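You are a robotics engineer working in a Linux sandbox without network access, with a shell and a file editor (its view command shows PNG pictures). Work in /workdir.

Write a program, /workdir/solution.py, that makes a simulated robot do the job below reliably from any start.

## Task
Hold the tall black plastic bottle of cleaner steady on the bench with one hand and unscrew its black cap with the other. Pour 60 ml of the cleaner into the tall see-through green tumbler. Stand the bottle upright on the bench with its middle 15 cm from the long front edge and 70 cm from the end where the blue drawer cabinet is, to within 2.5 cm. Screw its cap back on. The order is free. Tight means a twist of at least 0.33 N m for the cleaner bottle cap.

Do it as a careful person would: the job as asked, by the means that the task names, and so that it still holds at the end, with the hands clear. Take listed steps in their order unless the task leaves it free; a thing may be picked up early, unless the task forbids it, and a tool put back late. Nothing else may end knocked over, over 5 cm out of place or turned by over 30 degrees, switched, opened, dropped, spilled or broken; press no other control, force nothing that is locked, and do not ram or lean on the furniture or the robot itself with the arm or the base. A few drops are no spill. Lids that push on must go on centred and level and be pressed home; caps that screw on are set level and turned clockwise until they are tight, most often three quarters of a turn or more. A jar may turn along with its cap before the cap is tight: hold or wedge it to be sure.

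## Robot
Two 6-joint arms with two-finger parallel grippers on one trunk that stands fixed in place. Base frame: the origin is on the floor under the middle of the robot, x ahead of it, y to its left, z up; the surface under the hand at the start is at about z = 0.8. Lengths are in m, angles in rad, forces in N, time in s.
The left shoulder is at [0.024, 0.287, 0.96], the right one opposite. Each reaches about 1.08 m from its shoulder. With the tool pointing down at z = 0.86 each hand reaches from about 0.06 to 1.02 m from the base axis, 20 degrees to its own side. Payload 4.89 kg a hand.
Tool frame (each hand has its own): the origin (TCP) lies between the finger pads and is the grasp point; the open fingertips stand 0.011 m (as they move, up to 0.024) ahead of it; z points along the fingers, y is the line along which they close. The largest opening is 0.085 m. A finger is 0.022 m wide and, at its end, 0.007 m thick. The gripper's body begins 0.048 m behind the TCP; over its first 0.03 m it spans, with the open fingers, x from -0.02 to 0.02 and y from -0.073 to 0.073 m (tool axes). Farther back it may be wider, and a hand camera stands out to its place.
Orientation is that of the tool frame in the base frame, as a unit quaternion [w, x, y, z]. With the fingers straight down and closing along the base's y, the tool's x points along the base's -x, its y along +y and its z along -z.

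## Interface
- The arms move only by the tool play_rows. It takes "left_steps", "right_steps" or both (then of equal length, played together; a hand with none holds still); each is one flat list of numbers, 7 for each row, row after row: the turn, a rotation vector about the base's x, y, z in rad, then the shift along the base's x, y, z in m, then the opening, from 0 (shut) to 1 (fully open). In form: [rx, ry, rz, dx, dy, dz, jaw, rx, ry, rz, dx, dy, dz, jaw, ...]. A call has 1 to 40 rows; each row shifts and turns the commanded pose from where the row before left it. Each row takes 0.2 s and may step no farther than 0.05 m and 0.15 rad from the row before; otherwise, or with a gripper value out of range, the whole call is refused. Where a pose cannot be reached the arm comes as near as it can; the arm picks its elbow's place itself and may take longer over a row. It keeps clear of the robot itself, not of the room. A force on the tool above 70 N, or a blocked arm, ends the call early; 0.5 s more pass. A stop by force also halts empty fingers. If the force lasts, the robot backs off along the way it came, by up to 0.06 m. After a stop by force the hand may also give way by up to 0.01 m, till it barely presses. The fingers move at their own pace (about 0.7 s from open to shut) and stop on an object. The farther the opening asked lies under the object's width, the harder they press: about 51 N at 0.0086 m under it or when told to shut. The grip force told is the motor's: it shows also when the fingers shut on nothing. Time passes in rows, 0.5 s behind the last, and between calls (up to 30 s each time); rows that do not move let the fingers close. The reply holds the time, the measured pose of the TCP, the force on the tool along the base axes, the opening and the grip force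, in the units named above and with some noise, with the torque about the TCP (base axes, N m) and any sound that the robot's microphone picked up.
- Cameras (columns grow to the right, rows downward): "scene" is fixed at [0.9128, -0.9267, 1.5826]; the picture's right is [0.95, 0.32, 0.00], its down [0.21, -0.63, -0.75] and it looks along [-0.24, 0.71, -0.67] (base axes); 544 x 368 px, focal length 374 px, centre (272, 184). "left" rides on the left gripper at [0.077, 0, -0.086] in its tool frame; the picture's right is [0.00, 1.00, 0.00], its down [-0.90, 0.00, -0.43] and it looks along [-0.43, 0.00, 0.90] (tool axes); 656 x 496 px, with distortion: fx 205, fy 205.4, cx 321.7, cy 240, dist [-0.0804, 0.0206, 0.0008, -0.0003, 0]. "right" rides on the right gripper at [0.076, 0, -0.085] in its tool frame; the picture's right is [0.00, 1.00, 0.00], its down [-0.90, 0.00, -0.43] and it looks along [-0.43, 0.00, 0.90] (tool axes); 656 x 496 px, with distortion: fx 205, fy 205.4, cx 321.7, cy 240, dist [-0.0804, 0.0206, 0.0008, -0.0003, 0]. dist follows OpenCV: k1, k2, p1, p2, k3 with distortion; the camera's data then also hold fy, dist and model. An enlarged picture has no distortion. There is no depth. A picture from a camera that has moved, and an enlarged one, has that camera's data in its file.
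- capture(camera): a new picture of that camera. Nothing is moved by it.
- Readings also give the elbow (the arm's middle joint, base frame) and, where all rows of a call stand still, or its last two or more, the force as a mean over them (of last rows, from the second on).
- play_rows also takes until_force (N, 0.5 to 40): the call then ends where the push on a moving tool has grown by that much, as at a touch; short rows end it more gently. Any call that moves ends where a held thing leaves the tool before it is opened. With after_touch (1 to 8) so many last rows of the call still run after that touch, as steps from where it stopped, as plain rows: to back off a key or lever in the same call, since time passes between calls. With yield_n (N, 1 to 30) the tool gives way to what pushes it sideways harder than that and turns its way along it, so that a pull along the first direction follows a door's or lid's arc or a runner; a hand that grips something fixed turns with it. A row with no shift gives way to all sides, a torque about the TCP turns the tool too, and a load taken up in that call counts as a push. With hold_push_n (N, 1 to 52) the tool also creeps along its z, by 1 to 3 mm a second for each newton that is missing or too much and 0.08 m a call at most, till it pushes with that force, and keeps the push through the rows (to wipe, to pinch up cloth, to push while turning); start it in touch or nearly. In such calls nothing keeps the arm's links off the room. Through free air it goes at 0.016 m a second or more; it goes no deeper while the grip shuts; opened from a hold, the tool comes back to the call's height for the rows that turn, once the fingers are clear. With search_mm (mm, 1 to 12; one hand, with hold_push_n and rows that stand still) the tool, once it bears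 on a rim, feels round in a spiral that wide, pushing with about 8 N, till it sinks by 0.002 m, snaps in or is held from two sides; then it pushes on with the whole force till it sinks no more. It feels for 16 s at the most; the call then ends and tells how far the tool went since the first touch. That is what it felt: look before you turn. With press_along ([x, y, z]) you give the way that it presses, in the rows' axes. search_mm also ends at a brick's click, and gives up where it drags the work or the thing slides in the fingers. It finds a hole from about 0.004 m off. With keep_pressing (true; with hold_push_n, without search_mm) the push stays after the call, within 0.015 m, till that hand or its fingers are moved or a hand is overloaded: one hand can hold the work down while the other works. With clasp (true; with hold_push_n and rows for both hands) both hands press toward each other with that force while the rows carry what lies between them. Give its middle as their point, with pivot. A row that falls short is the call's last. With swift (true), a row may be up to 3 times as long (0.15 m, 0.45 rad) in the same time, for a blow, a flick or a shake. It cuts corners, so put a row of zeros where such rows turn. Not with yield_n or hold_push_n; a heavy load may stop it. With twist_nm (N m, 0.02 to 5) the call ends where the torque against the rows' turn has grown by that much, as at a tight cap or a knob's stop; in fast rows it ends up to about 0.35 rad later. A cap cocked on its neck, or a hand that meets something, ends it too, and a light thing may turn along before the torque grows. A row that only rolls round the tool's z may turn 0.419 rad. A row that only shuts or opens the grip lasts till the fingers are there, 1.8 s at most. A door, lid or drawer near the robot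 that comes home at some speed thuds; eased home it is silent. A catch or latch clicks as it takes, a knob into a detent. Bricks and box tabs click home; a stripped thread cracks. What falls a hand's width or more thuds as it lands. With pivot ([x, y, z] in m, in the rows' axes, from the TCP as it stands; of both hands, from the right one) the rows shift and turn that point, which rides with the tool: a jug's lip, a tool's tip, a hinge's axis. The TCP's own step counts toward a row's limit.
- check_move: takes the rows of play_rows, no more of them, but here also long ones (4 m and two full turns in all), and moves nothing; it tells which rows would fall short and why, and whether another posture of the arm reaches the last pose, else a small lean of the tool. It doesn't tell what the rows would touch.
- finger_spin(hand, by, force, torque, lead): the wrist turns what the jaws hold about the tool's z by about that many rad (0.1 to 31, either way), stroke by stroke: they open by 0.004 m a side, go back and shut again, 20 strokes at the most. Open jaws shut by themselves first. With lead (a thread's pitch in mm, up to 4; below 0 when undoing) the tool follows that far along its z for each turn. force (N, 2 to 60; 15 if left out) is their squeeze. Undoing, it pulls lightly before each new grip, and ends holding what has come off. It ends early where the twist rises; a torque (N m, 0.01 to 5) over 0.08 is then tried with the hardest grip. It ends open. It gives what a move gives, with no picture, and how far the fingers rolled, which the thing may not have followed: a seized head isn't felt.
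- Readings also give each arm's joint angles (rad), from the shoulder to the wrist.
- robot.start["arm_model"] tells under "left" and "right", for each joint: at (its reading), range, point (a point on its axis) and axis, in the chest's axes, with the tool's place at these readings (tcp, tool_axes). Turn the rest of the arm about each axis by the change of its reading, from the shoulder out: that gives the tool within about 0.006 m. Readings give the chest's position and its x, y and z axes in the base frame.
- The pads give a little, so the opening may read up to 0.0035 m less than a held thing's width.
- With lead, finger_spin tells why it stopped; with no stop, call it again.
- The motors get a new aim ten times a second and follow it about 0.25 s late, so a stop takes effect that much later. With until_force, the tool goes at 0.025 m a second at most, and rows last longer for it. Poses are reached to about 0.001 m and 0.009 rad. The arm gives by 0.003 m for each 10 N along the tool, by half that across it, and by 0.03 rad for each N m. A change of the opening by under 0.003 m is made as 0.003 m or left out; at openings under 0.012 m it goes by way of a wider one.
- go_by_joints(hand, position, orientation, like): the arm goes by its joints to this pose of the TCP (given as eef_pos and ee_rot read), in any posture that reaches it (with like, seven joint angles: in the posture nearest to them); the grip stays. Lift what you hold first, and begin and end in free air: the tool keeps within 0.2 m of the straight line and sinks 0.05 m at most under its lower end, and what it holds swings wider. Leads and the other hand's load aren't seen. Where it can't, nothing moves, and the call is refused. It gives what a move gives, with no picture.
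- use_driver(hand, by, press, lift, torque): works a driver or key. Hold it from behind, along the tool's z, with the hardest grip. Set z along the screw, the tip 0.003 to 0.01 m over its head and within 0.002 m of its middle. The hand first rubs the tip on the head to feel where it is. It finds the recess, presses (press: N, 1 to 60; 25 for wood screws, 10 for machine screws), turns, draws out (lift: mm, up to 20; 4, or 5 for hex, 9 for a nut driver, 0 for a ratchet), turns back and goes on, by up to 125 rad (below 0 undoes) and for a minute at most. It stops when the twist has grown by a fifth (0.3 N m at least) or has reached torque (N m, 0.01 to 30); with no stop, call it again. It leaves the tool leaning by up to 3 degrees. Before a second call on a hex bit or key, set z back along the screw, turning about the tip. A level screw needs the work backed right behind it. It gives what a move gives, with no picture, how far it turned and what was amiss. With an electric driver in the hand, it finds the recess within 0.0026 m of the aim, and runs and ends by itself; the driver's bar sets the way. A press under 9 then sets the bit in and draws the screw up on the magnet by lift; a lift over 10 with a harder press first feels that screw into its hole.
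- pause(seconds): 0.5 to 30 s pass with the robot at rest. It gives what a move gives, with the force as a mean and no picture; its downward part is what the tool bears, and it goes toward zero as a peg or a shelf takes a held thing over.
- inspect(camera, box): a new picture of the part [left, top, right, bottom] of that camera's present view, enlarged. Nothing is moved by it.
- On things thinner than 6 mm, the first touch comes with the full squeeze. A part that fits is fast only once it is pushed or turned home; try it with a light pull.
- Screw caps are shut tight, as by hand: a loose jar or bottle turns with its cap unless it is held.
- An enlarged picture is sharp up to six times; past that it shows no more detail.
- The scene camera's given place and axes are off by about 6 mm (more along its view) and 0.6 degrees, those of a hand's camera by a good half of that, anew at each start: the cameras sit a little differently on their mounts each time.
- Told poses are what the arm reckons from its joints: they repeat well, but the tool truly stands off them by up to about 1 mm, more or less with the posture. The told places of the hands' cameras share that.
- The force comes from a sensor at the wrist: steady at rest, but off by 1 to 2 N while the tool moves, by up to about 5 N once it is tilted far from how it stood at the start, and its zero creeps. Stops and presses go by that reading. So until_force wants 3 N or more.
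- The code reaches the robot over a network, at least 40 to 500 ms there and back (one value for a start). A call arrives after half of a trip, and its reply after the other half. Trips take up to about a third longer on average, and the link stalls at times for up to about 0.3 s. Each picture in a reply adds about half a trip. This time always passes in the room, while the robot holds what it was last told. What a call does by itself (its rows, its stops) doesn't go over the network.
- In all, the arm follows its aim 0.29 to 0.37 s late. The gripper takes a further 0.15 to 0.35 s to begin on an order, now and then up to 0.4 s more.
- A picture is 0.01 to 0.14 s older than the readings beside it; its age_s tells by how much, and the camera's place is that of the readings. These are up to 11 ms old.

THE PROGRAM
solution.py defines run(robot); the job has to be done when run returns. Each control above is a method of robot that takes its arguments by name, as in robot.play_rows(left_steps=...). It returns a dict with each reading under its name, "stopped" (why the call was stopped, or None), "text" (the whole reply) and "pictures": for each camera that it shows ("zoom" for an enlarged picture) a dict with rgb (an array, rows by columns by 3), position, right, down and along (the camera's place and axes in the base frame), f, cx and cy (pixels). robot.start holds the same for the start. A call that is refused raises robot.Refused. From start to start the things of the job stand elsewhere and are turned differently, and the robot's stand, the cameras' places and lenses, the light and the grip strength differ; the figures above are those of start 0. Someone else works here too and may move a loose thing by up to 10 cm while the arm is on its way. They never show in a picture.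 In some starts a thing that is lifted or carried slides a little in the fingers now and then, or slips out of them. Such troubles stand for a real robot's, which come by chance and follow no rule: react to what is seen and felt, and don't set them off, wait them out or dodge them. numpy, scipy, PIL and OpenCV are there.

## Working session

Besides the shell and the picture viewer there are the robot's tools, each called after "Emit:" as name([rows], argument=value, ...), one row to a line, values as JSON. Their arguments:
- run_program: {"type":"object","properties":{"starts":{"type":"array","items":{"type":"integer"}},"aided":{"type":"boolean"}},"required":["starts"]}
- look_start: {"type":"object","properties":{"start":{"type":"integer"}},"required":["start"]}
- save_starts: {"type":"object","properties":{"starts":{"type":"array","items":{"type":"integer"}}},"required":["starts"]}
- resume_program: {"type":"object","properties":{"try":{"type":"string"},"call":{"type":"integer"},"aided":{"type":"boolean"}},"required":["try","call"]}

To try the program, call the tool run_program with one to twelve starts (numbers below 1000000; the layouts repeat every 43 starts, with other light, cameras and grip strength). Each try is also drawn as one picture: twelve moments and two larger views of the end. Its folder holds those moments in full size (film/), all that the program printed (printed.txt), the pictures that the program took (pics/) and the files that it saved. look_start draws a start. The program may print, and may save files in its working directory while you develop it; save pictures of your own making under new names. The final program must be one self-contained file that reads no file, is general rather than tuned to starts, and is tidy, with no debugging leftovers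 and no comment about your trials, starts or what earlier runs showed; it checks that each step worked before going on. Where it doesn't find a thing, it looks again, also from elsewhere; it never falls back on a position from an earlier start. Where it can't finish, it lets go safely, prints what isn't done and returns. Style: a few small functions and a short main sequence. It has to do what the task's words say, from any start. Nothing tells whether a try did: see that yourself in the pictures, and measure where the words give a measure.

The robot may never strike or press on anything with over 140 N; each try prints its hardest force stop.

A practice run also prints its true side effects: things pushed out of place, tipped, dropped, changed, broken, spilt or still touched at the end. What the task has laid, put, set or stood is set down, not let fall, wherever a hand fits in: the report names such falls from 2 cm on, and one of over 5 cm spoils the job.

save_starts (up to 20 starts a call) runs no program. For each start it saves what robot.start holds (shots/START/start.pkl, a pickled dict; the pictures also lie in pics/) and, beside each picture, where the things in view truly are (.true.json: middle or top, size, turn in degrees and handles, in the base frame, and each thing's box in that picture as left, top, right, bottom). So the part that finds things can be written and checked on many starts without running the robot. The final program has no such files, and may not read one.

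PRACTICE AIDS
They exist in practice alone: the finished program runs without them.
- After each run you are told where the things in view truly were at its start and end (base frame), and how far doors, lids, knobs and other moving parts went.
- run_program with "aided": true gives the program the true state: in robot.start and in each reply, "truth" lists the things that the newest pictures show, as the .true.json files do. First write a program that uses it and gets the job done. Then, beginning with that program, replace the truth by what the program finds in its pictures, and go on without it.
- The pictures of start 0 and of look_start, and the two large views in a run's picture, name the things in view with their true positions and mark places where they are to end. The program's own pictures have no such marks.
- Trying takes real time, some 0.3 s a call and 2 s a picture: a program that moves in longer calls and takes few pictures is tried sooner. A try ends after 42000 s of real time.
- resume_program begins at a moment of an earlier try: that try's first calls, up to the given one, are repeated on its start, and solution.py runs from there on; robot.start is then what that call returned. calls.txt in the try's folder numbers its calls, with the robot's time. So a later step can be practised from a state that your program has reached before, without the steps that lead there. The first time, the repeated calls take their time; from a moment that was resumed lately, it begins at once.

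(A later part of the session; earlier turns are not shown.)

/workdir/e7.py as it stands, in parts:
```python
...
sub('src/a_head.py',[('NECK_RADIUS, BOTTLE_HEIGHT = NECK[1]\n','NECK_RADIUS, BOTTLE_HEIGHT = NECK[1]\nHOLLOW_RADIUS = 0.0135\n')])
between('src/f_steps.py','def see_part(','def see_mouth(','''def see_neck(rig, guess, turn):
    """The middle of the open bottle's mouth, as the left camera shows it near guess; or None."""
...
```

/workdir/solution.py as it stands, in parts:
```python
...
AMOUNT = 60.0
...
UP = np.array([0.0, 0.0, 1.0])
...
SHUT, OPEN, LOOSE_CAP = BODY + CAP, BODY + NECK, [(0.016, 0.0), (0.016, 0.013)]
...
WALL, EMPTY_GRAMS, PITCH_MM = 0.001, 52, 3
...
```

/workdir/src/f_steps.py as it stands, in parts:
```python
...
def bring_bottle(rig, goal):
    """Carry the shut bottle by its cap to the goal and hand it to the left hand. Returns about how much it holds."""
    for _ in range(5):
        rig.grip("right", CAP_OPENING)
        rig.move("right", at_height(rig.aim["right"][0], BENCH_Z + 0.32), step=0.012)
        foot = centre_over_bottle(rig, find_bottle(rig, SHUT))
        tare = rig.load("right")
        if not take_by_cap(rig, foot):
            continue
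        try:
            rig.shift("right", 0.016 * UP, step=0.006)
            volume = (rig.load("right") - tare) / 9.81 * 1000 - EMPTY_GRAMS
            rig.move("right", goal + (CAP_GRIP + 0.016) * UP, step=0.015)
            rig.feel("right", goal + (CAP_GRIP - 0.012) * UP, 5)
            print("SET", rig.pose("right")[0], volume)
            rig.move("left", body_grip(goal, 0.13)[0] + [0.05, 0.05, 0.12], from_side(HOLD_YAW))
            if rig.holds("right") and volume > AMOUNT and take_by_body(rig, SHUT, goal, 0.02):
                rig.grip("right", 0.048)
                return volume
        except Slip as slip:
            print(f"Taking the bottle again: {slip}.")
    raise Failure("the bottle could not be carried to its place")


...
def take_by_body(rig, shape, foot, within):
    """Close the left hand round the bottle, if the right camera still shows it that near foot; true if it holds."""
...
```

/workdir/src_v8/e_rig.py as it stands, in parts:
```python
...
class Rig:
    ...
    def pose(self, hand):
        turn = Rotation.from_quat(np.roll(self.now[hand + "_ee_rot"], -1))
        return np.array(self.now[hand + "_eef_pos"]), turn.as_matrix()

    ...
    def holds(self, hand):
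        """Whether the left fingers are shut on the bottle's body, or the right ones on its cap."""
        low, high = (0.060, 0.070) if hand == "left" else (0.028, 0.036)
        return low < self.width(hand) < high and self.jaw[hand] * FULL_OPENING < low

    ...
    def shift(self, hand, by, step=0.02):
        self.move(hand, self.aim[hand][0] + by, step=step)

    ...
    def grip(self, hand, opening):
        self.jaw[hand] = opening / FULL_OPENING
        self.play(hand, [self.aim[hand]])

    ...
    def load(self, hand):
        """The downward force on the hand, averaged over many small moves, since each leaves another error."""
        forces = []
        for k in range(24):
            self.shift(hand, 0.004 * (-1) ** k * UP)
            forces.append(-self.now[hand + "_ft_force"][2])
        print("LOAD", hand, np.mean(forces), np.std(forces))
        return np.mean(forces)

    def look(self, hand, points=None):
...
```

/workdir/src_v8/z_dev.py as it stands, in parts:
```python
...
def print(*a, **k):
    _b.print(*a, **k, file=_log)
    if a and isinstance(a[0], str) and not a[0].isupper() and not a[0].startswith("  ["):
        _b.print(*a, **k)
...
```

Emit:
resume_program(try="062_start274", call=50, aided=true)

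```text
start 274: the program crashed; ended at 130 s after 31 calls; force stops 0; side effects: none; picture: runs/064_start274/film.png
truly, at the start (base frame, m): cleaner bottle middle [0.551, -0.019, 0.882], turned -149.0 degrees; rinse tumbler middle [0.947, 0.118, 0.846], turned -90.0 degrees; front bench strip top [0.53, -0.05, 0.8], turned -90.0 degrees; cleaner bottle cap middle [0.551, -0.019, 0.962], turned -149.0 degrees
truly, at the end (base frame, m): cleaner bottle middle [0.556, -0.023, 0.882], turned -151.0 degrees; rinse tumbler middle [0.947, 0.118, 0.846], turned -90.0 degrees; front bench strip top [0.53, -0.05, 0.8], turned -90.0 degrees; cleaner bottle cap middle [0.556, -0.023, 0.962], turned -151.0 degrees; airbrush handle middle [0.757, 0.024, 0.806], turned -6.0 degrees; airbrush body middle [0.806, 0.003, 0.808], turned 101.0 degrees; air valve middle [0.786, 0.069, 0.806], turned 51.0 degrees; big cleaning brush middle [0.789, -0.13, 0.804], turned -4.0 degrees; small plastic cup middle [0.817, -0.052, 0.816], turned -90.0 degrees; small cleaning brush middle [0.774, -0.117, 0.803], turned -51.0 degrees; paper towel middle [0.825, -0.032, 0.803], its own corners [[0.7, 0.106, 0.8], [0.697, -0.148, 0.8], [0.949, -0.177, 0.8], [0.944, 0.09, 0.833]], 100% lying open; needle guide middle [0.829, 0.061, 0.803], turned -174.0 degrees; air hose middle [0.795, 0.547, 0.813]; airbrush needle middle [0.87, 0.019, 0.801], turned 4.0 degrees; needle case middle [0.834, 0.144, 0.808], turned 69.0 degrees; wooden clay tool middle [0.824, -0.199, 0.805], turned -94.0 degrees
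truly, parts that move: turntable plate turns from 0 (shut) to 360 (open) degrees: 0 at the start, 0 to 0 on the way, 0 at the end; spray trigger slides from 0 (shut) to 3 (open) mm: -0 at the start, -0 to -0 on the way, -0 at the end; regulator knob turns from 0 (shut) to 280 (open) degrees: 0 at the start, 0 to 0 on the way, 0 at the end
gripped 73.7 [ 0.5 -5.1] 0.032 0.0851
gripped 77.4 [ 0.5 -5. ] 0.032 0.0851
up 82.2 [-2.9 -5. ] 0.032 0.0851
open 87.3 [-0.2 -5.1] 0.0406 0.0851
  release grams [275.4 -10.2]
up 95.0 [-2.1 -5.1] 0.032 0.0851
open 100.2 [ 0.2 -5.1] 0.0406 0.0851
  release grams [234.6   0. ]
up 107.7 [-3.1 -4.8] 0.032 0.0851
open 112.9 [ 0.3 -5.1] 0.0406 0.0851
  release grams [346.8 -30.6]
up 120.2 [-2. -5.] 0.032 0.0851
open 125.4 [ 1.  -4.9] 0.0406 0.0851
  release grams [306.   10.2]
Traceback (most recent call last):
  File "solution.py", line 1116, in run
    rig.move("right", goal + (CAP_GRIP + 0.016) * UP, step=0.015)
    ~~~~~~~~^^^^^^^^^^^^^^^^^^^^^^^^^^^^^^^^^^^^^^^^^^^^^^^^^^^^^
  File "solution.py", line 453, in move
    stopped = self.play(hand, self.line(hand, position, axes, step, swing))
  File "solution.py", line 441, in play
    raise Slip(f"the {hand} hand lost its hold")
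<run_path>.Slip: the right hand lost its hold
```

```bash
cd /workdir; cp final_v8.py solution.py
```

```text
(no output)
```

```bash
cd /workdir; python3 - <<'E'
f='src/f_steps.py'; s=open(f).read()
s=s.replace('''    """Carry the shut bottle by its cap to the goal and hand it to the left hand. Returns about how much it holds."""
''','''    """Carry the shut bottle by its cap to the goal and hand it to the left hand. Returns about how much it holds.

    The force sensor's zero creeps, so the empty hand is weighed both before and after.
    """
''')
s=s.replace('''            volume = (rig.load("right") - tare) / 9.81 * 1000 - EMPTY_GRAMS
''','''            filled = rig.load("right") - EMPTY_GRAMS
''')
s=s.replace('''print("SET", rig.pose("right")[0], volume)''','''print("SET", rig.pose("right")[0], filled - tare)''')
s=s.replace('''            if rig.holds("right") and volume > AMOUNT and take_by_body(rig, SHUT, goal, 0.02):
                rig.grip("right", 0.048)
                return volume
''','''            if rig.holds("right") and filled - tare > AMOUNT and take_by_body(rig, SHUT, goal, 0.02):
                rig.grip("right", 0.048)
                rig.shift("right", 0.01 * UP)
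                return filled - (tare + rig.load("right")) / 2
''')
open(f,'w').write(s)
f='src/e_rig.py'; s=open(f).read()
s=s.replace('''"""The downward force on the hand, averaged over many small moves, since each leaves another error."""''','''"""The weight on the hand in grams, averaged over many small moves, since each leaves another error."""''')
s=s.replace('''        return np.mean(forces)
''','''        return np.mean(forces) / 9.81 * 1000
''')
open(f,'w').write(s)
E
sh build.sh final; diff final_v8.py solution.py; python3 lint.py; cp solution.py final_v9.py; sh build.sh
```

```text
477c477
<         """The downward force on the hand, averaged over many small moves, since each leaves another error."""
---
>         """The weight on the hand in grams, averaged over many small moves, since each leaves another error."""
482c482
<         return np.mean(forces)
---
>         return np.mean(forces) / 9.81 * 1000
624c624,627
<     """Carry the shut bottle by its cap to the goal and hand it to the left hand. Returns about how much it holds."""
---
>     """Carry the shut bottle by its cap to the goal and hand it to the left hand. Returns about how much it holds.
> 
>     The force sensor's zero creeps, so the empty hand is weighed both before and after.
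>     """
634c637
<             volume = (rig.load("right") - tare) / 9.81 * 1000 - EMPTY_GRAMS
---
>             filled = rig.load("right") - EMPTY_GRAMS
638c641
<             if rig.holds("right") and volume > AMOUNT and take_by_body(rig, SHUT, goal, 0.02):
---
>             if rig.holds("right") and filled - tare > AMOUNT and take_by_body(rig, SHUT, goal, 0.02):
640c643,644
<                 return volume
---
>                 rig.shift("right", 0.01 * UP)
>                 return filled - (tare + rig.load("right")) / 2
[(16, 'reach_tumbler'), (17, 'centre_over_bottle'), (17, 'screw_on'), (18, 'turn_cap_over'), (19, 'find_goal'), (20, 'pour'), (22, 'run'), (25, 'bring_bottle')] 102
```

Emit:
run_program(starts=[274,280,281,282,283,284,285,286,287,289,290,291])

```text
start 274: the program ran to its end; ended at 340 s after 164 calls; force stops 0; side effects: none; picture: runs/065_start274/film.png
truly, at the start (base frame, m): cleaner bottle middle [0.551, -0.019, 0.882], turned -149.0 degrees; rinse tumbler middle [0.947, 0.118, 0.846], turned -90.0 degrees; front bench strip top [0.53, -0.05, 0.8], turned -90.0 degrees; cleaner bottle cap middle [0.551, -0.019, 0.962], turned -149.0 degrees
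truly, at the end (base frame, m): cleaner bottle middle [0.53, -0.15, 0.882], turned -165.0 degrees; rinse tumbler middle [0.947, 0.118, 0.846], turned -90.0 degrees; front bench strip top [0.53, -0.05, 0.8], turned -90.0 degrees; cleaner bottle cap middle [0.53, -0.15, 0.962], turned -168.0 degrees; airbrush handle middle [0.757, 0.024, 0.806], turned -6.0 degrees; big cleaning brush middle [0.789, -0.13, 0.804], turned -4.0 degrees; airbrush body middle [0.806, 0.003, 0.808], turned 101.0 degrees; air valve middle [0.786, 0.069, 0.806], turned 51.0 degrees; small plastic cup middle [0.817, -0.052, 0.816], turned -90.0 degrees; paper towel middle [0.825, -0.032, 0.803], its own corners [[0.7, 0.106, 0.8], [0.697, -0.148, 0.8], [0.949, -0.177, 0.8], [0.944, 0.09, 0.833]], 100% lying open; needle guide middle [0.829, 0.061, 0.803], turned -174.0 degrees; wooden clay tool middle [0.824, -0.199, 0.805], turned -94.0 degrees; blue paintbrush middle [0.839, -0.136, 0.803], turned -58.0 degrees; steel pick middle [0.831, -0.217, 0.803], turned -85.0 degrees; sculpting spatula middle [0.839, -0.228, 0.802], turned -84.0 degrees; airbrush needle middle [0.87, 0.019, 0.801], turned 4.0 degrees
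truly, parts that move: turntable plate turns from 0 (shut) to 360 (open) degrees: 0 at the start, 0 to 0 on the way, 0 at the end; regulator knob turns from 0 (shut) to 280 (open) degrees: 0 at the start, 0 to 0 on the way, 0 at the end; spray trigger slides from 0 (shut) to 3 (open) mm: -0 at the start, -0 to -0 on the way, -0 at the end; pliers handle turns from 0 (shut) to 28 (open) degrees: -0 at the start, -0 to -0 on the way, -0 at the end
dip: volume 206 expected 33.0 level 57.709958862596714
Poured 58 ml.
Done.

start 280: the program ran to its end; ended at 422 s after 176 calls; force stops 0; side effects: none; picture: runs/065_start280/film.png
truly, at the start (base frame, m): cleaner bottle middle [0.45, -0.04, 0.882], turned 36.0 degrees; rinse tumbler middle [0.847, 0.068, 0.846], turned -90.0 degrees; front bench strip top [0.43, -0.1, 0.8], turned -90.0 degrees; cleaner bottle cap middle [0.45, -0.04, 0.962], turned 36.0 degrees; spout cap middle [0.818, -0.415, 0.931], turned -90.0 degrees
truly, at the end (base frame, m): cleaner bottle middle [0.434, -0.199, 0.882], turned 35.0 degrees; rinse tumbler middle [0.847, 0.068, 0.846], turned -90.0 degrees; front bench strip top [0.43, -0.1, 0.8], turned -90.0 degrees; cleaner bottle cap middle [0.434, -0.199, 0.962], turned 19.0 degrees; airbrush handle middle [0.657, -0.026, 0.806], turned -6.0 degrees; big cleaning brush middle [0.689, -0.18, 0.804], turned -4.0 degrees; airbrush body middle [0.706, -0.047, 0.808], turned 101.0 degrees; air valve middle [0.686, 0.019, 0.806], turned 51.0 degrees; small plastic cup middle [0.717, -0.102, 0.816], turned -90.0 degrees; paper towel middle [0.725, -0.082, 0.803], its own corners [[0.6, 0.056, 0.8], [0.597, -0.198, 0.8], [0.849, -0.227, 0.8], [0.844,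 0.04, 0.833]], 100% lying open; needle guide middle [0.729, 0.011, 0.803], turned -174.0 degrees; wooden clay tool middle [0.724, -0.249, 0.805], turned -94.0 degrees; blue paintbrush middle [0.739, -0.186, 0.803], turned -58.0 degrees; steel pick middle [0.731, -0.267, 0.803], turned -85.0 degrees; sculpting spatula middle [0.739, -0.278, 0.802], turned -84.0 degrees; needle case middle [0.734, 0.094, 0.808], turned 69.0 degrees
truly, parts that move: turntable plate turns from 0 (shut) to 360 (open) degrees: 0 at the start, 0 to 0 on the way, 0 at the end; spray trigger slides from 0 (shut) to 3 (open) mm: -0 at the start, -0 to -0 on the way, -0 at the end; regulator knob turns from 0 (shut) to 280 (open) degrees: 0 at the start, 0 to 0 on the way, 0 at the end; drain lever turns from 0 (shut) to 90 (open) degrees: -0 at the start, -0 to -0 on the way, -0 at the end; compressor power key slides from 0 (shut) to 2 (open) mm: -0 at the start, -0 to -0 on the way, -0 at the end; pliers handle turns from 0 (shut) to 28 (open) degrees: -0 at the start, -0 to -0 on the way, -0 at the end
dip: volume 210 expected 33.0 level 35.45542190026758
dip: volume 178 expected 25.5 level 59.06391641411805
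Poured 59 ml.
Done.

start 281: the program ran to its end; ended at 369 s after 173 calls; force stops 0; side effects: none; picture: runs/065_start281/film.png
truly, at the start (base frame, m): cleaner bottle middle [0.532, 0.094, 0.882], turned 96.0 degrees; rinse tumbler middle [0.947, 0.219, 0.846], turned -90.0 degrees; front bench strip top [0.53, 0.05, 0.8], turned -90.0 degrees; cleaner bottle cap middle [0.532, 0.094, 0.962], turned 96.0 degrees
truly, at the end (base frame, m): cleaner bottle middle [0.532, -0.061, 0.882], turned 85.0 degrees; rinse tumbler middle [0.947, 0.219, 0.846], turned -90.0 degrees; front bench strip top [0.53, 0.05, 0.8], turned -90.0 degrees; cleaner bottle cap middle [0.532, -0.061, 0.962], turned 80.0 degrees; airbrush handle middle [0.757, 0.124, 0.806], turned -6.0 degrees; big cleaning brush middle [0.789, -0.03, 0.804], turned -4.0 degrees; airbrush body middle [0.806, 0.103, 0.808], turned 101.0 degrees; small plastic cup middle [0.815, 0.044, 0.816], turned -116.0 degrees; air valve middle [0.786, 0.169, 0.806], turned 51.0 degrees; paper towel middle [0.825, 0.069, 0.803], its own corners [[0.7, 0.206, 0.8], [0.697, -0.048, 0.8], [0.949, -0.077, 0.8], [0.944, 0.19, 0.833]], 100% lying open; wooden clay tool middle [0.824, -0.099, 0.805], turned -94.0 degrees; needle guide middle [0.829, 0.161, 0.803], turned -174.0 degrees; blue paintbrush middle [0.839, -0.035, 0.803], turned -57.0 degrees; steel pick middle [0.831, -0.117, 0.803], turned -85.0 degrees; sculpting spatula middle [0.839, -0.127, 0.802], turned -84.0 degrees; needle case middle [0.834, 0.245, 0.808], turned 69.0 degrees
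truly, parts that move: turntable plate turns from 0 (shut) to 360 (open) degrees: 0 at the start, 0 to 0 on the way, 0 at the end; regulator knob turns from 0 (shut) to 280 (open) degrees: 0 at the start, 0 to 0 on the way, 0 at the end; spray trigger slides from 0 (shut) to 3 (open) mm: -0 at the start, -0 to -0 on the way, -0 at the end; pliers handle turns from 0 (shut) to 28 (open) degrees: -0 at the start, -0 to -0 on the way, -0 at the end
dip: volume 189 expected 33.0 level 36.40374958928657
dip: volume 158 expected 24.6 level 60.42773066155519
Poured 60 ml.
Done.

start 282: the program ran to its end; ended at 467 s after 193 calls; force stops 0; side effects: spilled 24 ml or g; something was spilt; picture: runs/065_start282/film.png
truly, at the start (base frame, m): cleaner bottle middle [0.563, 0.006, 0.882], turned -95.0 degrees; rinse tumbler middle [0.947, 0.118, 0.846], turned -90.0 degrees; front bench strip top [0.53, -0.05, 0.8], turned -90.0 degrees; cleaner bottle cap middle [0.563, 0.006, 0.962], turned -95.0 degrees
truly, at the end (base frame, m): cleaner bottle middle [0.532, -0.144, 0.882], turned -94.0 degrees; rinse tumbler middle [0.947, 0.118, 0.846], turned -90.0 degrees; front bench strip top [0.53, -0.05, 0.8], turned -90.0 degrees; cleaner bottle cap middle [0.532, -0.144, 0.962], turned -123.0 degrees; airbrush handle middle [0.757, 0.024, 0.806], turned -6.0 degrees; big cleaning brush middle [0.789, -0.13, 0.804], turned -4.0 degrees; airbrush body middle [0.806, 0.003, 0.808], turned 101.0 degrees; air valve middle [0.786, 0.069, 0.806], turned 51.0 degrees; small plastic cup middle [0.817, -0.052, 0.816], turned -90.0 degrees; paper towel middle [0.825, -0.032, 0.803], its own corners [[0.7, 0.106, 0.8], [0.697, -0.148, 0.8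], [0.949, -0.177, 0.8], [0.944, 0.09, 0.833]], 100% lying open; needle guide middle [0.829, 0.061, 0.803], turned -174.0 degrees; wooden clay tool middle [0.824, -0.199, 0.805], turned -94.0 degrees; blue paintbrush middle [0.839, -0.136, 0.803], turned -58.0 degrees; steel pick middle [0.831, -0.217, 0.803], turned -85.0 degrees; sculpting spatula middle [0.839, -0.228, 0.802], turned -84.0 degrees; needle case middle [0.834, 0.144, 0.808], turned 69.0 degrees
truly, parts that move: turntable plate turns from 0 (shut) to 360 (open) degrees: 0 at the start, 0 to 0 on the way, 0 at the end; pliers handle turns from 0 (shut) to 28 (open) degrees: -0 at the start, -0 to -0 on the way, -0 at the end; regulator knob turns from 0 (shut) to 280 (open) degrees: 0 at the start, 0 to 0 on the way, 0 at the end; spray trigger slides from 0 (shut) to 3 (open) mm: -0 at the start, -0 to -0 on the way, -0 at the end
dip: volume 250 expected 33.0 level None
dip: volume 250 expected 51.0 level 28.30394769132495
dip: volume 192 expected 32.7 level 64.85858964250103
Poured 65 ml.
Done.

start 283: the program ran to its end; ended at 419 s after 176 calls; force stops 0; side effects: none; picture: runs/065_start283/film.png
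truly, at the start (base frame, m): cleaner bottle middle [0.53, -0.058, 0.882], turned -133.0 degrees; rinse tumbler middle [0.897, 0.069, 0.846], turned -90.0 degrees; front bench strip top [0.48, -0.1, 0.8], turned -90.0 degrees; cleaner bottle cap middle [0.53, -0.058, 0.962], turned -133.0 degrees
truly, at the end (base frame, m): cleaner bottle middle [0.482, -0.206, 0.882], turned -131.0 degrees; rinse tumbler middle [0.897, 0.069, 0.846], turned -90.0 degrees; front bench strip top [0.48, -0.1, 0.8], turned -90.0 degrees; cleaner bottle cap middle [0.482, -0.206, 0.962], turned -143.0 degrees; airbrush handle middle [0.707, -0.026, 0.806], turned -6.0 degrees; big cleaning brush middle [0.739, -0.18, 0.804], turned -4.0 degrees; airbrush body middle [0.756, -0.047, 0.808], turned 101.0 degrees; air valve middle [0.736, 0.019, 0.806], turned 51.0 degrees; small plastic cup middle [0.767, -0.102, 0.816], turned -90.0 degrees; paper towel middle [0.775, -0.081, 0.803], its own corners [[0.65, 0.056, 0.8], [0.647, -0.198, 0.8], [0.899, -0.227, 0.8], [0.894, 0.04, 0.833]], 100% lying open; wooden clay tool middle [0.774, -0.249, 0.805], turned -94.0 degrees; needle guide middle [0.779, 0.011, 0.803], turned -174.0 degrees; blue paintbrush middle [0.789, -0.186, 0.803], turned -58.0 degrees; steel pick middle [0.781, -0.267, 0.803], turned -85.0 degrees; sculpting spatula middle [0.789, -0.277, 0.802], turned -84.0 degrees; needle case middle [0.784, 0.095, 0.808], turned 69.0 degrees
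truly, parts that move: turntable plate turns from 0 (shut) to 360 (open) degrees: 0 at the start, 0 to 0 on the way, 0 at the end; spray trigger slides from 0 (shut) to 3 (open) mm: -0 at the start, -0 to -0 on the way, -0 at the end; regulator knob turns from 0 (shut) to 280 (open) degrees: 0 at the start, 0 to 0 on the way, 0 at the end; drain lever turns from 0 (shut) to 90 (open) degrees: -0 at the start, -0 to -0 on the way, -0 at the end; compressor power key slides from 0 (shut) to 2 (open) mm: -0 at the start, -0 to -0 on the way, -0 at the end; pliers handle turns from 0 (shut) to 28 (open) degrees: -0 at the start, -0 to -0 on the way, -0 at the end
dip: volume 218 expected 33.0 level 40.744513861967015
dip: volume 189 expected 20.3 level 59.06391641411805
Poured 59 ml.
Done.

start 284: the program ran to its end; ended at 357 s after 179 calls; force stops 0; side effects: none; picture: runs/065_start284/film.png
truly, at the start (base frame, m): cleaner bottle middle [0.474, -0.005, 0.882], turned -35.0 degrees; rinse tumbler middle [0.847, 0.119, 0.846], turned -90.0 degrees; front bench strip top [0.43, -0.05, 0.8], turned -90.0 degrees; cleaner bottle cap middle [0.474, -0.005, 0.962], turned -35.0 degrees; spray trigger middle [0.725, 0.55, 0.897], slid to -0.0 (shut 0.0, open 0.003); green paint jar cap middle [0.847, 0.186, 0.872], turned -15.0 degrees; whole airbrush middle [0.714, 0.55, 0.877], turned -90.0 degrees; blue paint bottle cap middle [0.865, 0.295, 0.865], turned -90.0 degrees; needle case middle [0.734, 0.145, 0.808], turned 69.0 degrees; big cleaning brush middle [0.689, -0.13, 0.804], turned -4.0 degrees; small cleaning brush middle [0.674, -0.117, 0.803], turned -51.0 degrees; regulator knob middle [0.891, 0.5, 0.984], turned to 0.0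 degrees (shut 0.0, open 280.0); spout cap middle [0.818, -0.365, 0.931], turned -90.0 degrees; wooden clay tool middle [0.724, -0.199, 0.805], turned -94.0 degrees; small plastic cup middle [0.717, -0.052, 0.816], turned -90.0 degrees; steel pick middle [0.731, -0.217, 0.803], turned -85.0 degrees
truly, at the end (base frame, m): cleaner bottle middle [0.432, -0.15, 0.882], turned -28.0 degrees; rinse tumbler middle [0.847, 0.119, 0.846], turned -90.0 degrees; front bench strip top [0.43, -0.05, 0.8], turned -90.0 degrees; cleaner bottle cap middle [0.432, -0.15, 0.962], turned -50.0 degrees; airbrush handle middle [0.657, 0.024, 0.806], turned -6.0 degrees; big cleaning brush middle [0.689, -0.13, 0.804], turned -4.0 degrees; small cleaning brush middle [0.674, -0.117, 0.803], turned -51.0 degrees; airbrush body middle [0.706, 0.003, 0.808], turned 101.0 degrees; air valve middle [0.686, 0.069, 0.806], turned 51.0 degrees; small plastic cup middle [0.717, -0.052, 0.816], turned -90.0 degrees; spring guide middle [0.706, 0.053, 0.805], turned 9.0 degrees; paper towel middle [0.725, -0.031, 0.803], its own corners [[0.6, 0.106, 0.8], [0.597, -0.148, 0.8], [0.849, -0.177, 0.8], [0.844, 0.09, 0.833]], 100% lying open; needle guide middle [0.729, 0.061, 0.803], turned -174.0 degrees; wooden clay tool middle [0.724, -0.199, 0.805], turned -94.0 degrees; blue paintbrush middle [0.739, -0.136, 0.803], turned -58.0 degrees; steel pick middle [0.731, -0.217, 0.803], turned -85.0 degrees
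truly, parts that move: spray trigger slides from 0 (shut) to 3 (open) mm: -0 at the start, -0 to -0 on the way, -0 at the end; regulator knob turns from 0 (shut) to 280 (open) degrees: 0 at the start, 0 to 0 on the way, 0 at the end; turntable plate turns from 0 (shut) to 360 (open) degrees: 0 at the start, 0 to 0 on the way, 0 at the end; compressor power key slides from 0 (shut) to 2 (open) mm: -0 at the start, -0 to -0 on the way, -0 at the end; drain lever turns from 0 (shut) to 90 (open) degrees: -0 at the start, -0 to -0 on the way, -0 at the end; pliers handle turns from 0 (shut) to 28 (open) degrees: -0 at the start, -0 to -0 on the way, -0 at the end
dip: volume 254 expected 33.0 level 35.69195160056491
dip: volume 222 expected 25.3 level 59.33588958399653
Poured 59 ml.
Done.

start 285: the program ran to its end; ended at 365 s after 176 calls; force stops 0; side effects: none; picture: runs/065_start285/film.png
truly, at the start (base frame, m): cleaner bottle middle [0.498, -0.048, 0.882], turned 179.0 degrees; rinse tumbler middle [0.847, 0.068, 0.846], turned -90.0 degrees; front bench strip top [0.43, -0.1, 0.8], turned -90.0 degrees; cleaner bottle cap middle [0.498, -0.048, 0.962], turned 179.0 degrees; air valve middle [0.686, 0.019, 0.806], turned 51.0 degrees; needle case middle [0.734, 0.094, 0.808], turned 69.0 degrees; airbrush handle middle [0.657, -0.026, 0.806], turned -6.0 degrees; spring guide middle [0.706, 0.002, 0.805], turned 9.0 degrees; needle guide middle [0.729, 0.011, 0.803], turned -174.0 degrees; green paint jar cap middle [0.847, 0.136, 0.872], turned -15.0 degrees; airbrush body middle [0.706, -0.047, 0.808], turned 101.0 degrees; teal paint bottle cap middle [0.889, 0.111, 0.897], turned -90.0 degrees; green paint jar middle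 [0.847, 0.136, 0.837], turned -15.0 degrees; small plastic cup middle [0.717, -0.102, 0.816], turned -90.0 degrees; blue paint bottle cap middle [0.865, 0.245, 0.865], turned -90.0 degrees; paper towel middle [0.725, -0.082, 0.803], its own corners [[0.6, 0.056, 0.8], [0.597, -0.198, 0.8], [0.849, -0.227, 0.8], [0.844, 0.04, 0.833]], 100% lying open
truly, at the end (base frame, m): cleaner bottle middle [0.437, -0.201, 0.882], turned 177.0 degrees; rinse tumbler middle [0.847, 0.068, 0.846], turned -90.0 degrees; front bench strip top [0.43, -0.1, 0.8], turned -90.0 degrees; cleaner bottle cap middle [0.437, -0.201, 0.962], turned 165.0 degrees; airbrush handle middle [0.657, -0.026, 0.806], turned -6.0 degrees; big cleaning brush middle [0.689, -0.18, 0.804], turned -4.0 degrees; small cleaning brush middle [0.674, -0.167, 0.803], turned -51.0 degrees; airbrush body middle [0.706, -0.047, 0.808], turned 101.0 degrees; air valve middle [0.686, 0.019, 0.806], turned 51.0 degrees; small plastic cup middle [0.717, -0.102, 0.816], turned -90.0 degrees; spring guide middle [0.706, 0.002, 0.805], turned 9.0 degrees; paper towel middle [0.725, -0.082, 0.803], its own corners [[0.6, 0.056, 0.8], [0.597, -0.198, 0.8], [0.849, -0.227, 0.8], [0.844, 0.04, 0.833]], 100% lying open; needle guide middle [0.729, 0.011, 0.803], turned -174.0 degrees; wooden clay tool middle [0.724, -0.249, 0.805], turned -94.0 degrees; blue paintbrush middle [0.739, -0.186, 0.803], turned -58.0 degrees; steel pick middle [0.731, -0.267, 0.803], turned -85.0 degrees
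truly, parts that move: turntable plate turns from 0 (shut) to 360 (open) degrees: 0 at the start, 0 to 0 on the way, 0 at the end; spray trigger slides from 0 (shut) to 3 (open) mm: -0 at the start, -0 to -0 on the way, -0 at the end; regulator knob turns from 0 (shut) to 280 (open) degrees: 0 at the start, 0 to 0 on the way, 0 at the end; drain lever turns from 0 (shut) to 90 (open) degrees: -0 at the start, -0 to -0 on the way, -0 at the end; compressor power key slides from 0 (shut) to 2 (open) mm: -0 at the start, -0 to -0 on the way, -0 at the end; pliers handle turns from 0 (shut) to 28 (open) degrees: -0 at the start, -0 to -0 on the way, -0 at the end
dip: volume 239 expected 33.0 level 42.71253543622629
dip: volume 210 expected 18.3 level 61.801437352898574
Poured 62 ml.
Done.

start 286: the program ran to its end; ended at 377 s after 175 calls; force stops 0; side effects: none; picture: runs/065_start286/film.png
truly, at the start (base frame, m): cleaner bottle middle [0.48, -0.064, 0.882], turned 55.0 degrees; rinse tumbler middle [0.897, 0.069, 0.846], turned -90.0 degrees; front bench strip top [0.48, -0.1, 0.8], turned -90.0 degrees; cleaner bottle cap middle [0.48, -0.064, 0.962], turned 55.0 degrees
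truly, at the end (base frame, m): cleaner bottle middle [0.481, -0.202, 0.882], turned 50.0 degrees; rinse tumbler middle [0.897, 0.069, 0.846], turned -90.0 degrees; front bench strip top [0.48, -0.1, 0.8], turned -90.0 degrees; cleaner bottle cap middle [0.481, -0.202, 0.962], turned 43.0 degrees; airbrush handle middle [0.707, -0.026, 0.806], turned -6.0 degrees; big cleaning brush middle [0.739, -0.18, 0.804], turned -4.0 degrees; small cleaning brush middle [0.724, -0.167, 0.803], turned -51.0 degrees; airbrush body middle [0.756, -0.047, 0.808], turned 101.0 degrees; air valve middle [0.736, 0.019, 0.806], turned 51.0 degrees; small plastic cup middle [0.767, -0.102, 0.816], turned -90.0 degrees; paper towel middle [0.775, -0.081, 0.803], its own corners [[0.65, 0.056, 0.8], [0.647, -0.198, 0.8], [0.899, -0.227, 0.8], [0.894, 0.04, 0.833]], 100% lying open; needle guide middle [0.779, 0.011, 0.803], turned -174.0 degrees; wooden clay tool middle [0.774, -0.249, 0.805], turned -94.0 degrees; blue paintbrush middle [0.789, -0.186, 0.803], turned -58.0 degrees; steel pick middle [0.781, -0.267, 0.803], turned -85.0 degrees; sculpting spatula middle [0.789, -0.277, 0.802], turned -84.0 degrees
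truly, parts that move: turntable plate turns from 0 (shut) to 360 (open) degrees: 0 at the start, 0 to 0 on the way, 0 at the end; spray trigger slides from 0 (shut) to 3 (open) mm: -0 at the start, -0 to -0 on the way, -0 at the end; regulator knob turns from 0 (shut) to 280 (open) degrees: 0 at the start, 0 to 0 on the way, 0 at the end; drain lever turns from 0 (shut) to 90 (open) degrees: -0 at the start, -0 to -0 on the way, -0 at the end; compressor power key slides from 0 (shut) to 2 (open) mm: -0 at the start, -0 to -0 on the way, -0 at the end; pliers handle turns from 0 (shut) to 28 (open) degrees: -0 at the start, -0 to -0 on the way, -0 at the end
dip: volume 217 expected 33.0 level 37.35797832258429
dip: volume 186 expected 23.6 level 58.521152591887095
Poured 59 ml.
Done.

start 287: the program ran to its end; ended at 418 s after 176 calls; force stops 0; side effects: none; picture: runs/065_start287/film.png
truly, at the start (base frame, m): cleaner bottle middle [0.542, 0.003, 0.882], turned -90.0 degrees; rinse tumbler middle [0.897, 0.118, 0.846], turned -90.0 degrees; front bench strip top [0.48, -0.05, 0.8], turned -90.0 degrees; cleaner bottle cap middle [0.542, 0.003, 0.962], turned -90.0 degrees; airbrush handle middle [0.707, 0.024, 0.806], turned -6.0 degrees; air valve middle [0.736, 0.069, 0.806], turned 51.0 degrees; needle case middle [0.784, 0.144, 0.808], turned 69.0 degrees
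truly, at the end (base frame, m): cleaner bottle middle [0.485, -0.149, 0.882], turned -93.0 degrees; rinse tumbler middle [0.897, 0.118, 0.846], turned -90.0 degrees; front bench strip top [0.48, -0.05, 0.8], turned -90.0 degrees; cleaner bottle cap middle [0.485, -0.149, 0.962], turned -103.0 degrees; airbrush handle middle [0.707, 0.024, 0.806], turned -6.0 degrees; big cleaning brush middle [0.739, -0.13, 0.804], turned -4.0 degrees; small cleaning brush middle [0.724, -0.117, 0.803], turned -51.0 degrees; airbrush body middle [0.756, 0.003, 0.808], turned 101.0 degrees; air valve middle [0.736, 0.069, 0.806], turned 51.0 degrees; small plastic cup middle [0.767, -0.052, 0.816], turned -90.0 degrees; paper towel middle [0.775, -0.032, 0.803], its own corners [[0.65, 0.106, 0.8], [0.647, -0.148, 0.8], [0.899, -0.177, 0.8], [0.894, 0.09, 0.833]], 100% lying open; needle guide middle [0.779, 0.061, 0.803], turned -174.0 degrees; wooden clay tool middle [0.774, -0.199, 0.805], turned -94.0 degrees; blue paintbrush middle [0.789, -0.136, 0.803], turned -58.0 degrees; steel pick middle [0.781, -0.217, 0.803], turned -85.0 degrees; sculpting spatula middle [0.789, -0.228, 0.802], turned -84.0 degrees
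truly, parts that move: turntable plate turns from 0 (shut) to 360 (open) degrees: 0 at the start, 0 to 0 on the way, 0 at the end; spray trigger slides from 0 (shut) to 3 (open) mm: -0 at the start, -0 to -0 on the way, -0 at the end; regulator knob turns from 0 (shut) to 280 (open) degrees: 0 at the start, 0 to 0 on the way, 0 at the end; drain lever turns from 0 (shut) to 90 (open) degrees: -0 at the start, -0 to -0 on the way, -0 at the end; compressor power key slides from 0 (shut) to 2 (open) mm: -0 at the start, -0 to -0 on the way, -0 at the end; pliers handle turns from 0 (shut) to 28 (open) degrees: -0 at the start, -0 to -0 on the way, -0 at the end
dip: volume 194 expected 33.0 level 35.69195160056491
dip: volume 162 expected 25.3 level 57.171127709294716
Poured 57 ml.
Done.

start 289: the program ran to its end; ended at 419 s after 183 calls; force stops 0; side effects: none; picture: runs/065_start289/film.png
truly, at the start (base frame, m): cleaner bottle middle [0.534, -0.085, 0.882], turned -41.0 degrees; rinse tumbler middle [0.897, 0.019, 0.846], turned -90.0 degrees; front bench strip top [0.48, -0.15, 0.8], turned -90.0 degrees; cleaner bottle cap middle [0.534, -0.085, 0.962], turned -41.0 degrees; needle case middle [0.784, 0.045, 0.808], turned 69.0 degrees; air valve middle [0.736, -0.031, 0.806], turned 51.0 degrees; wooden clay tool middle [0.774, -0.299, 0.805], turned -94.0 degrees; spray trigger middle [0.775, 0.45, 0.897], slid to -0.0 (shut 0.0, open 0.003); airbrush handle middle [0.707, -0.076, 0.806], turned -6.0 degrees; small cleaning brush middle [0.724, -0.217, 0.803], turned -51.0 degrees; big cleaning brush middle [0.739, -0.23, 0.804], turned -4.0 degrees; sculpting spatula middle [0.789, -0.327, 0.802], turned -84.0 degrees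; steel pick middle [0.781, -0.317, 0.803], turned -85.0 degrees; spout cap middle [0.868, -0.465, 0.931], turned -90.0 degrees; spring guide middle [0.756, -0.047, 0.805], turned 9.0 degrees; whole airbrush middle [0.764, 0.45, 0.877], turned -90.0 degrees
truly, at the end (base frame, m): cleaner bottle middle [0.483, -0.249, 0.882], turned -54.0 degrees; rinse tumbler middle [0.897, 0.019, 0.846], turned -90.0 degrees; front bench strip top [0.48, -0.15, 0.8], turned -90.0 degrees; cleaner bottle cap middle [0.483, -0.249, 0.962], turned -65.0 degrees; airbrush handle middle [0.707, -0.076, 0.806], turned -6.0 degrees; big cleaning brush middle [0.739, -0.23, 0.804], turned -4.0 degrees; small cleaning brush middle [0.724, -0.217, 0.803], turned -51.0 degrees; airbrush body middle [0.756, -0.097, 0.808], turned 101.0 degrees; air valve middle [0.736, -0.031, 0.806], turned 51.0 degrees; small plastic cup middle [0.767, -0.152, 0.816], turned -90.0 degrees; paper towel middle [0.775, -0.131, 0.803], its own corners [[0.65, 0.006, 0.8], [0.647, -0.248, 0.8], [0.899, -0.277, 0.8], [0.893, -0.01, 0.833]], 100% lying open; needle guide middle [0.779, -0.039, 0.803], turned -174.0 degrees; wooden clay tool middle [0.774, -0.299, 0.805], turned -94.0 degrees; blue paintbrush middle [0.789, -0.236, 0.803], turned -58.0 degrees; steel pick middle [0.781, -0.317, 0.803], turned -85.0 degrees; sculpting spatula middle [0.789, -0.327, 0.802], turned -84.0 degrees
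truly, parts that move: spray trigger slides from 0 (shut) to 3 (open) mm: -0 at the start, -0 to -0 on the way, -0 at the end; turntable plate turns from 0 (shut) to 360 (open) degrees: 0 at the start, 0 to 0 on the way, 0 at the end; regulator knob turns from 0 (shut) to 280 (open) degrees: 0 at the start, 0 to 0 on the way, 0 at the end; drain lever turns from 0 (shut) to 90 (open) degrees: -0 at the start, -0 to -0 on the way, -0 at the end; compressor power key slides from 0 (shut) to 2 (open) mm: -0 at the start, -0 to -0 on the way, -0 at the end; pliers handle turns from 0 (shut) to 28 (open) degrees: -0 at the start, -0 to -0 on the way, -0 at the end
dip: volume 222 expected 33.0 level 24.31025868215879
dip: volume 184 expected 36.7 level 59.06391641411805
Poured 59 ml.
Done.

start 290: the program ran to its end; ended at 454 s after 233 calls; force stops 0; side effects: none; picture: runs/065_start290/film.png
truly, at the start (base frame, m): cleaner bottle middle [0.605, -0.007, 0.882], turned 43.0 degrees; rinse tumbler middle [0.947, 0.118, 0.846], turned -90.0 degrees; front bench strip top [0.53, -0.05, 0.8], turned -90.0 degrees; cleaner bottle cap middle [0.605, -0.007, 0.962], turned 43.0 degrees
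truly, at the end (base frame, m): cleaner bottle middle [0.529, -0.152, 0.882], turned 48.0 degrees; rinse tumbler middle [0.947, 0.118, 0.846], turned -90.0 degrees; front bench strip top [0.53, -0.05, 0.8], turned -90.0 degrees; cleaner bottle cap middle [0.529, -0.152, 0.962], turned 50.0 degrees; airbrush handle middle [0.757, 0.024, 0.806], turned -6.0 degrees; big cleaning brush middle [0.789, -0.13, 0.804], turned -4.0 degrees; small cleaning brush middle [0.774, -0.117, 0.803], turned -51.0 degrees; airbrush body middle [0.806, 0.003, 0.808], turned 101.0 degrees; air valve middle [0.786, 0.069, 0.806], turned 51.0 degrees; small plastic cup middle [0.817, -0.052, 0.816], turned -90.0 degrees; paper towel middle [0.825, -0.032, 0.803], its own corners [[0.7, 0.106, 0.8], [0.697, -0.148, 0.8], [0.949, -0.177, 0.8], [0.944, 0.09, 0.833]], 100% lying open; needle guide middle [0.829, 0.061, 0.803], turned -174.0 degrees; wooden clay tool middle [0.824, -0.199, 0.805], turned -94.0 degrees; blue paintbrush middle [0.839, -0.136, 0.803], turned -58.0 degrees; steel pick middle [0.831, -0.217, 0.803], turned -85.0 degrees; sculpting spatula middle [0.839, -0.228, 0.802], turned -84.0 degrees
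truly, parts that move: turntable plate turns from 0 (shut) to 360 (open) degrees: 0 at the start, 0 to 0 on the way, 0 at the end; regulator knob turns from 0 (shut) to 280 (open) degrees: 0 at the start, 0 to 0 on the way, 0 at the end; spray trigger slides from 0 (shut) to 3 (open) mm: -0 at the start, -0 to -0 on the way, -0 at the end; pliers handle turns from 0 (shut) to 28 (open) degrees: -0 at the start, -0 to -0 on the way, -0 at the end
Taking the bottle again: the right hand lost its hold.
Taking the bottle again: it has slid in the left hand.
dip: volume 233 expected 33.0 level 37.83731130051617
dip: volume 202 expected 23.2 level 59.33588958399653
Poured 59 ml.
Done.

start 291: the program ran to its end; ended at 368 s after 187 calls; force stops 0; side effects: none; picture: runs/065_start291/film.png
truly, at the start (base frame, m): cleaner bottle middle [0.505, -0.006, 0.882], turned 131.0 degrees; rinse tumbler middle [0.897, 0.118, 0.846], turned -90.0 degrees; front bench strip top [0.48, -0.05, 0.8], turned -90.0 degrees; cleaner bottle cap middle [0.505, -0.006, 0.962], turned 131.0 degrees; wooden clay tool middle [0.774, -0.199, 0.805], turned -94.0 degrees; small cleaning brush middle [0.724, -0.117, 0.803], turned -51.0 degrees; big cleaning brush middle [0.739, -0.13, 0.804], turned -4.0 degrees; sculpting spatula middle [0.789, -0.228, 0.802], turned -84.0 degrees; steel pick middle [0.781, -0.217, 0.803], turned -85.0 degrees; spout cap middle [0.868, -0.365, 0.931], turned -90.0 degrees; pliers handle middle [0.804, -0.248, 0.806], turned to -0.0 degrees (shut 0.0, open 28.0); pliers middle [0.797, -0.264, 0.805], turned -73.0 degrees; air valve middle [0.736, 0.069, 0.806], turned 51.0 degrees
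truly, at the end (base frame, m): cleaner bottle middle [0.486, -0.145, 0.882], turned 123.0 degrees; rinse tumbler middle [0.897, 0.118, 0.846], turned -90.0 degrees; front bench strip top [0.48, -0.05, 0.8], turned -90.0 degrees; cleaner bottle cap middle [0.486, -0.145, 0.962], turned 133.0 degrees; airbrush handle middle [0.707, 0.024, 0.806], turned -6.0 degrees; big cleaning brush middle [0.739, -0.13, 0.804], turned -4.0 degrees; small cleaning brush middle [0.724, -0.117, 0.803], turned -51.0 degrees; airbrush body middle [0.756, 0.003, 0.808], turned 101.0 degrees; air valve middle [0.736, 0.069, 0.806], turned 51.0 degrees; small plastic cup middle [0.767, -0.052, 0.816], turned -90.0 degrees; paper towel middle [0.775, -0.032, 0.802], its own corners [[0.65, 0.106, 0.8], [0.647, -0.148, 0.8], [0.899, -0.177, 0.8], [0.893, 0.09, 0.833]], 100% lying open; needle guide middle [0.779, 0.061, 0.803], turned -174.0 degrees; wooden clay tool middle [0.774, -0.199, 0.805], turned -94.0 degrees; blue paintbrush middle [0.789, -0.136, 0.803], turned -58.0 degrees; steel pick middle [0.781, -0.217, 0.803], turned -85.0 degrees; sculpting spatula middle [0.789, -0.228, 0.802], turned -84.0 degrees
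truly, parts that move: pliers handle turns from 0 (shut) to 28 (open) degrees: -0 at the start, -0 to -0 on the way, -0 at the end; turntable plate turns from 0 (shut) to 360 (open) degrees: 0 at the start, 0 to 0 on the way, 0 at the end; spray trigger slides from 0 (shut) to 3 (open) mm: -0 at the start, -0 to -0 on the way, -0 at the end; regulator knob turns from 0 (shut) to 280 (open) degrees: 0 at the start, 0 to 0 on the way, 0 at the end; drain lever turns from 0 (shut) to 90 (open) degrees: -0 at the start, -0 to -0 on the way, -0 at the end; compressor power key slides from 0 (shut) to 2 (open) mm: -0 at the start, -0 to -0 on the way, -0 at the end
dip: volume 201 expected 33.0 level 37.83731130051617
dip: volume 170 expected 23.2 level 56.36582225900067
dip: volume 143 expected 4.6 level 64.299152463546
Poured 64 ml.
Done.
```

```bash
cd /workdir; cp final_v8.py solution.py; for f in runs/065_*/log.txt; do echo "${f:5:12} $(grep -E '^LOAD' $f | awk '{printf "%.2f/%.2f ",$3,$4}') | $(grep -E '^dip:' $f | awk '{printf "v%s exp %s lev %.1f; ",$3,$5,$7}')"; done
```

```text
065_start274 -0.49/0.42 2.00/0.54 -0.55/0.38  | v206 exp 33.0 lev 57.7; 
065_start280 -0.03/0.17 2.55/0.20 -0.01/0.23  | v210 exp 33.0 lev 35.5; v178 exp 25.5 lev 59.1; 
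065_start281 0.23/0.18 2.62/0.29 0.27/0.20  | v189 exp 33.0 lev 36.4; v158 exp 24.6 lev 60.4; 
065_start282 -0.20/0.37 2.82/0.45 -0.07/0.49  | v250 exp 33.0 lev 0.0; v250 exp 51.0 lev 28.3; v192 exp 32.7 lev 64.9; 
065_start283 -0.30/0.39 2.42/0.50 -0.16/0.47  | v218 exp 33.0 lev 40.7; v189 exp 20.3 lev 59.1; 
065_start284 0.04/0.31 3.04/0.21 0.04/0.33  | v254 exp 33.0 lev 35.7; v222 exp 25.3 lev 59.3; 
065_start285 0.53/0.37 3.31/0.53 0.39/0.44  | v239 exp 33.0 lev 42.7; v210 exp 18.3 lev 61.8; 
065_start286 0.07/0.33 2.68/0.27 0.02/0.24  | v217 exp 33.0 lev 37.4; v186 exp 23.6 lev 58.5; 
065_start287 0.47/0.33 2.93/0.26 0.57/0.35  | v194 exp 33.0 lev 35.7; v162 exp 25.3 lev 57.2; 
065_start289 0.03/0.19 2.75/0.22 0.11/0.20  | v222 exp 33.0 lev 24.3; v184 exp 36.7 lev 59.1; 
065_start290 0.13/0.32 -0.02/0.30 2.80/0.30 0.04/0.25  | v233 exp 33.0 lev 37.8; v202 exp 23.2 lev 59.3; 
065_start291 0.01/0.31 2.55/0.29 0.15/0.36  | v201 exp 33.0 lev 37.8; v170 exp 23.2 lev 56.4; v143 exp 4.6 lev 64.3; 
```

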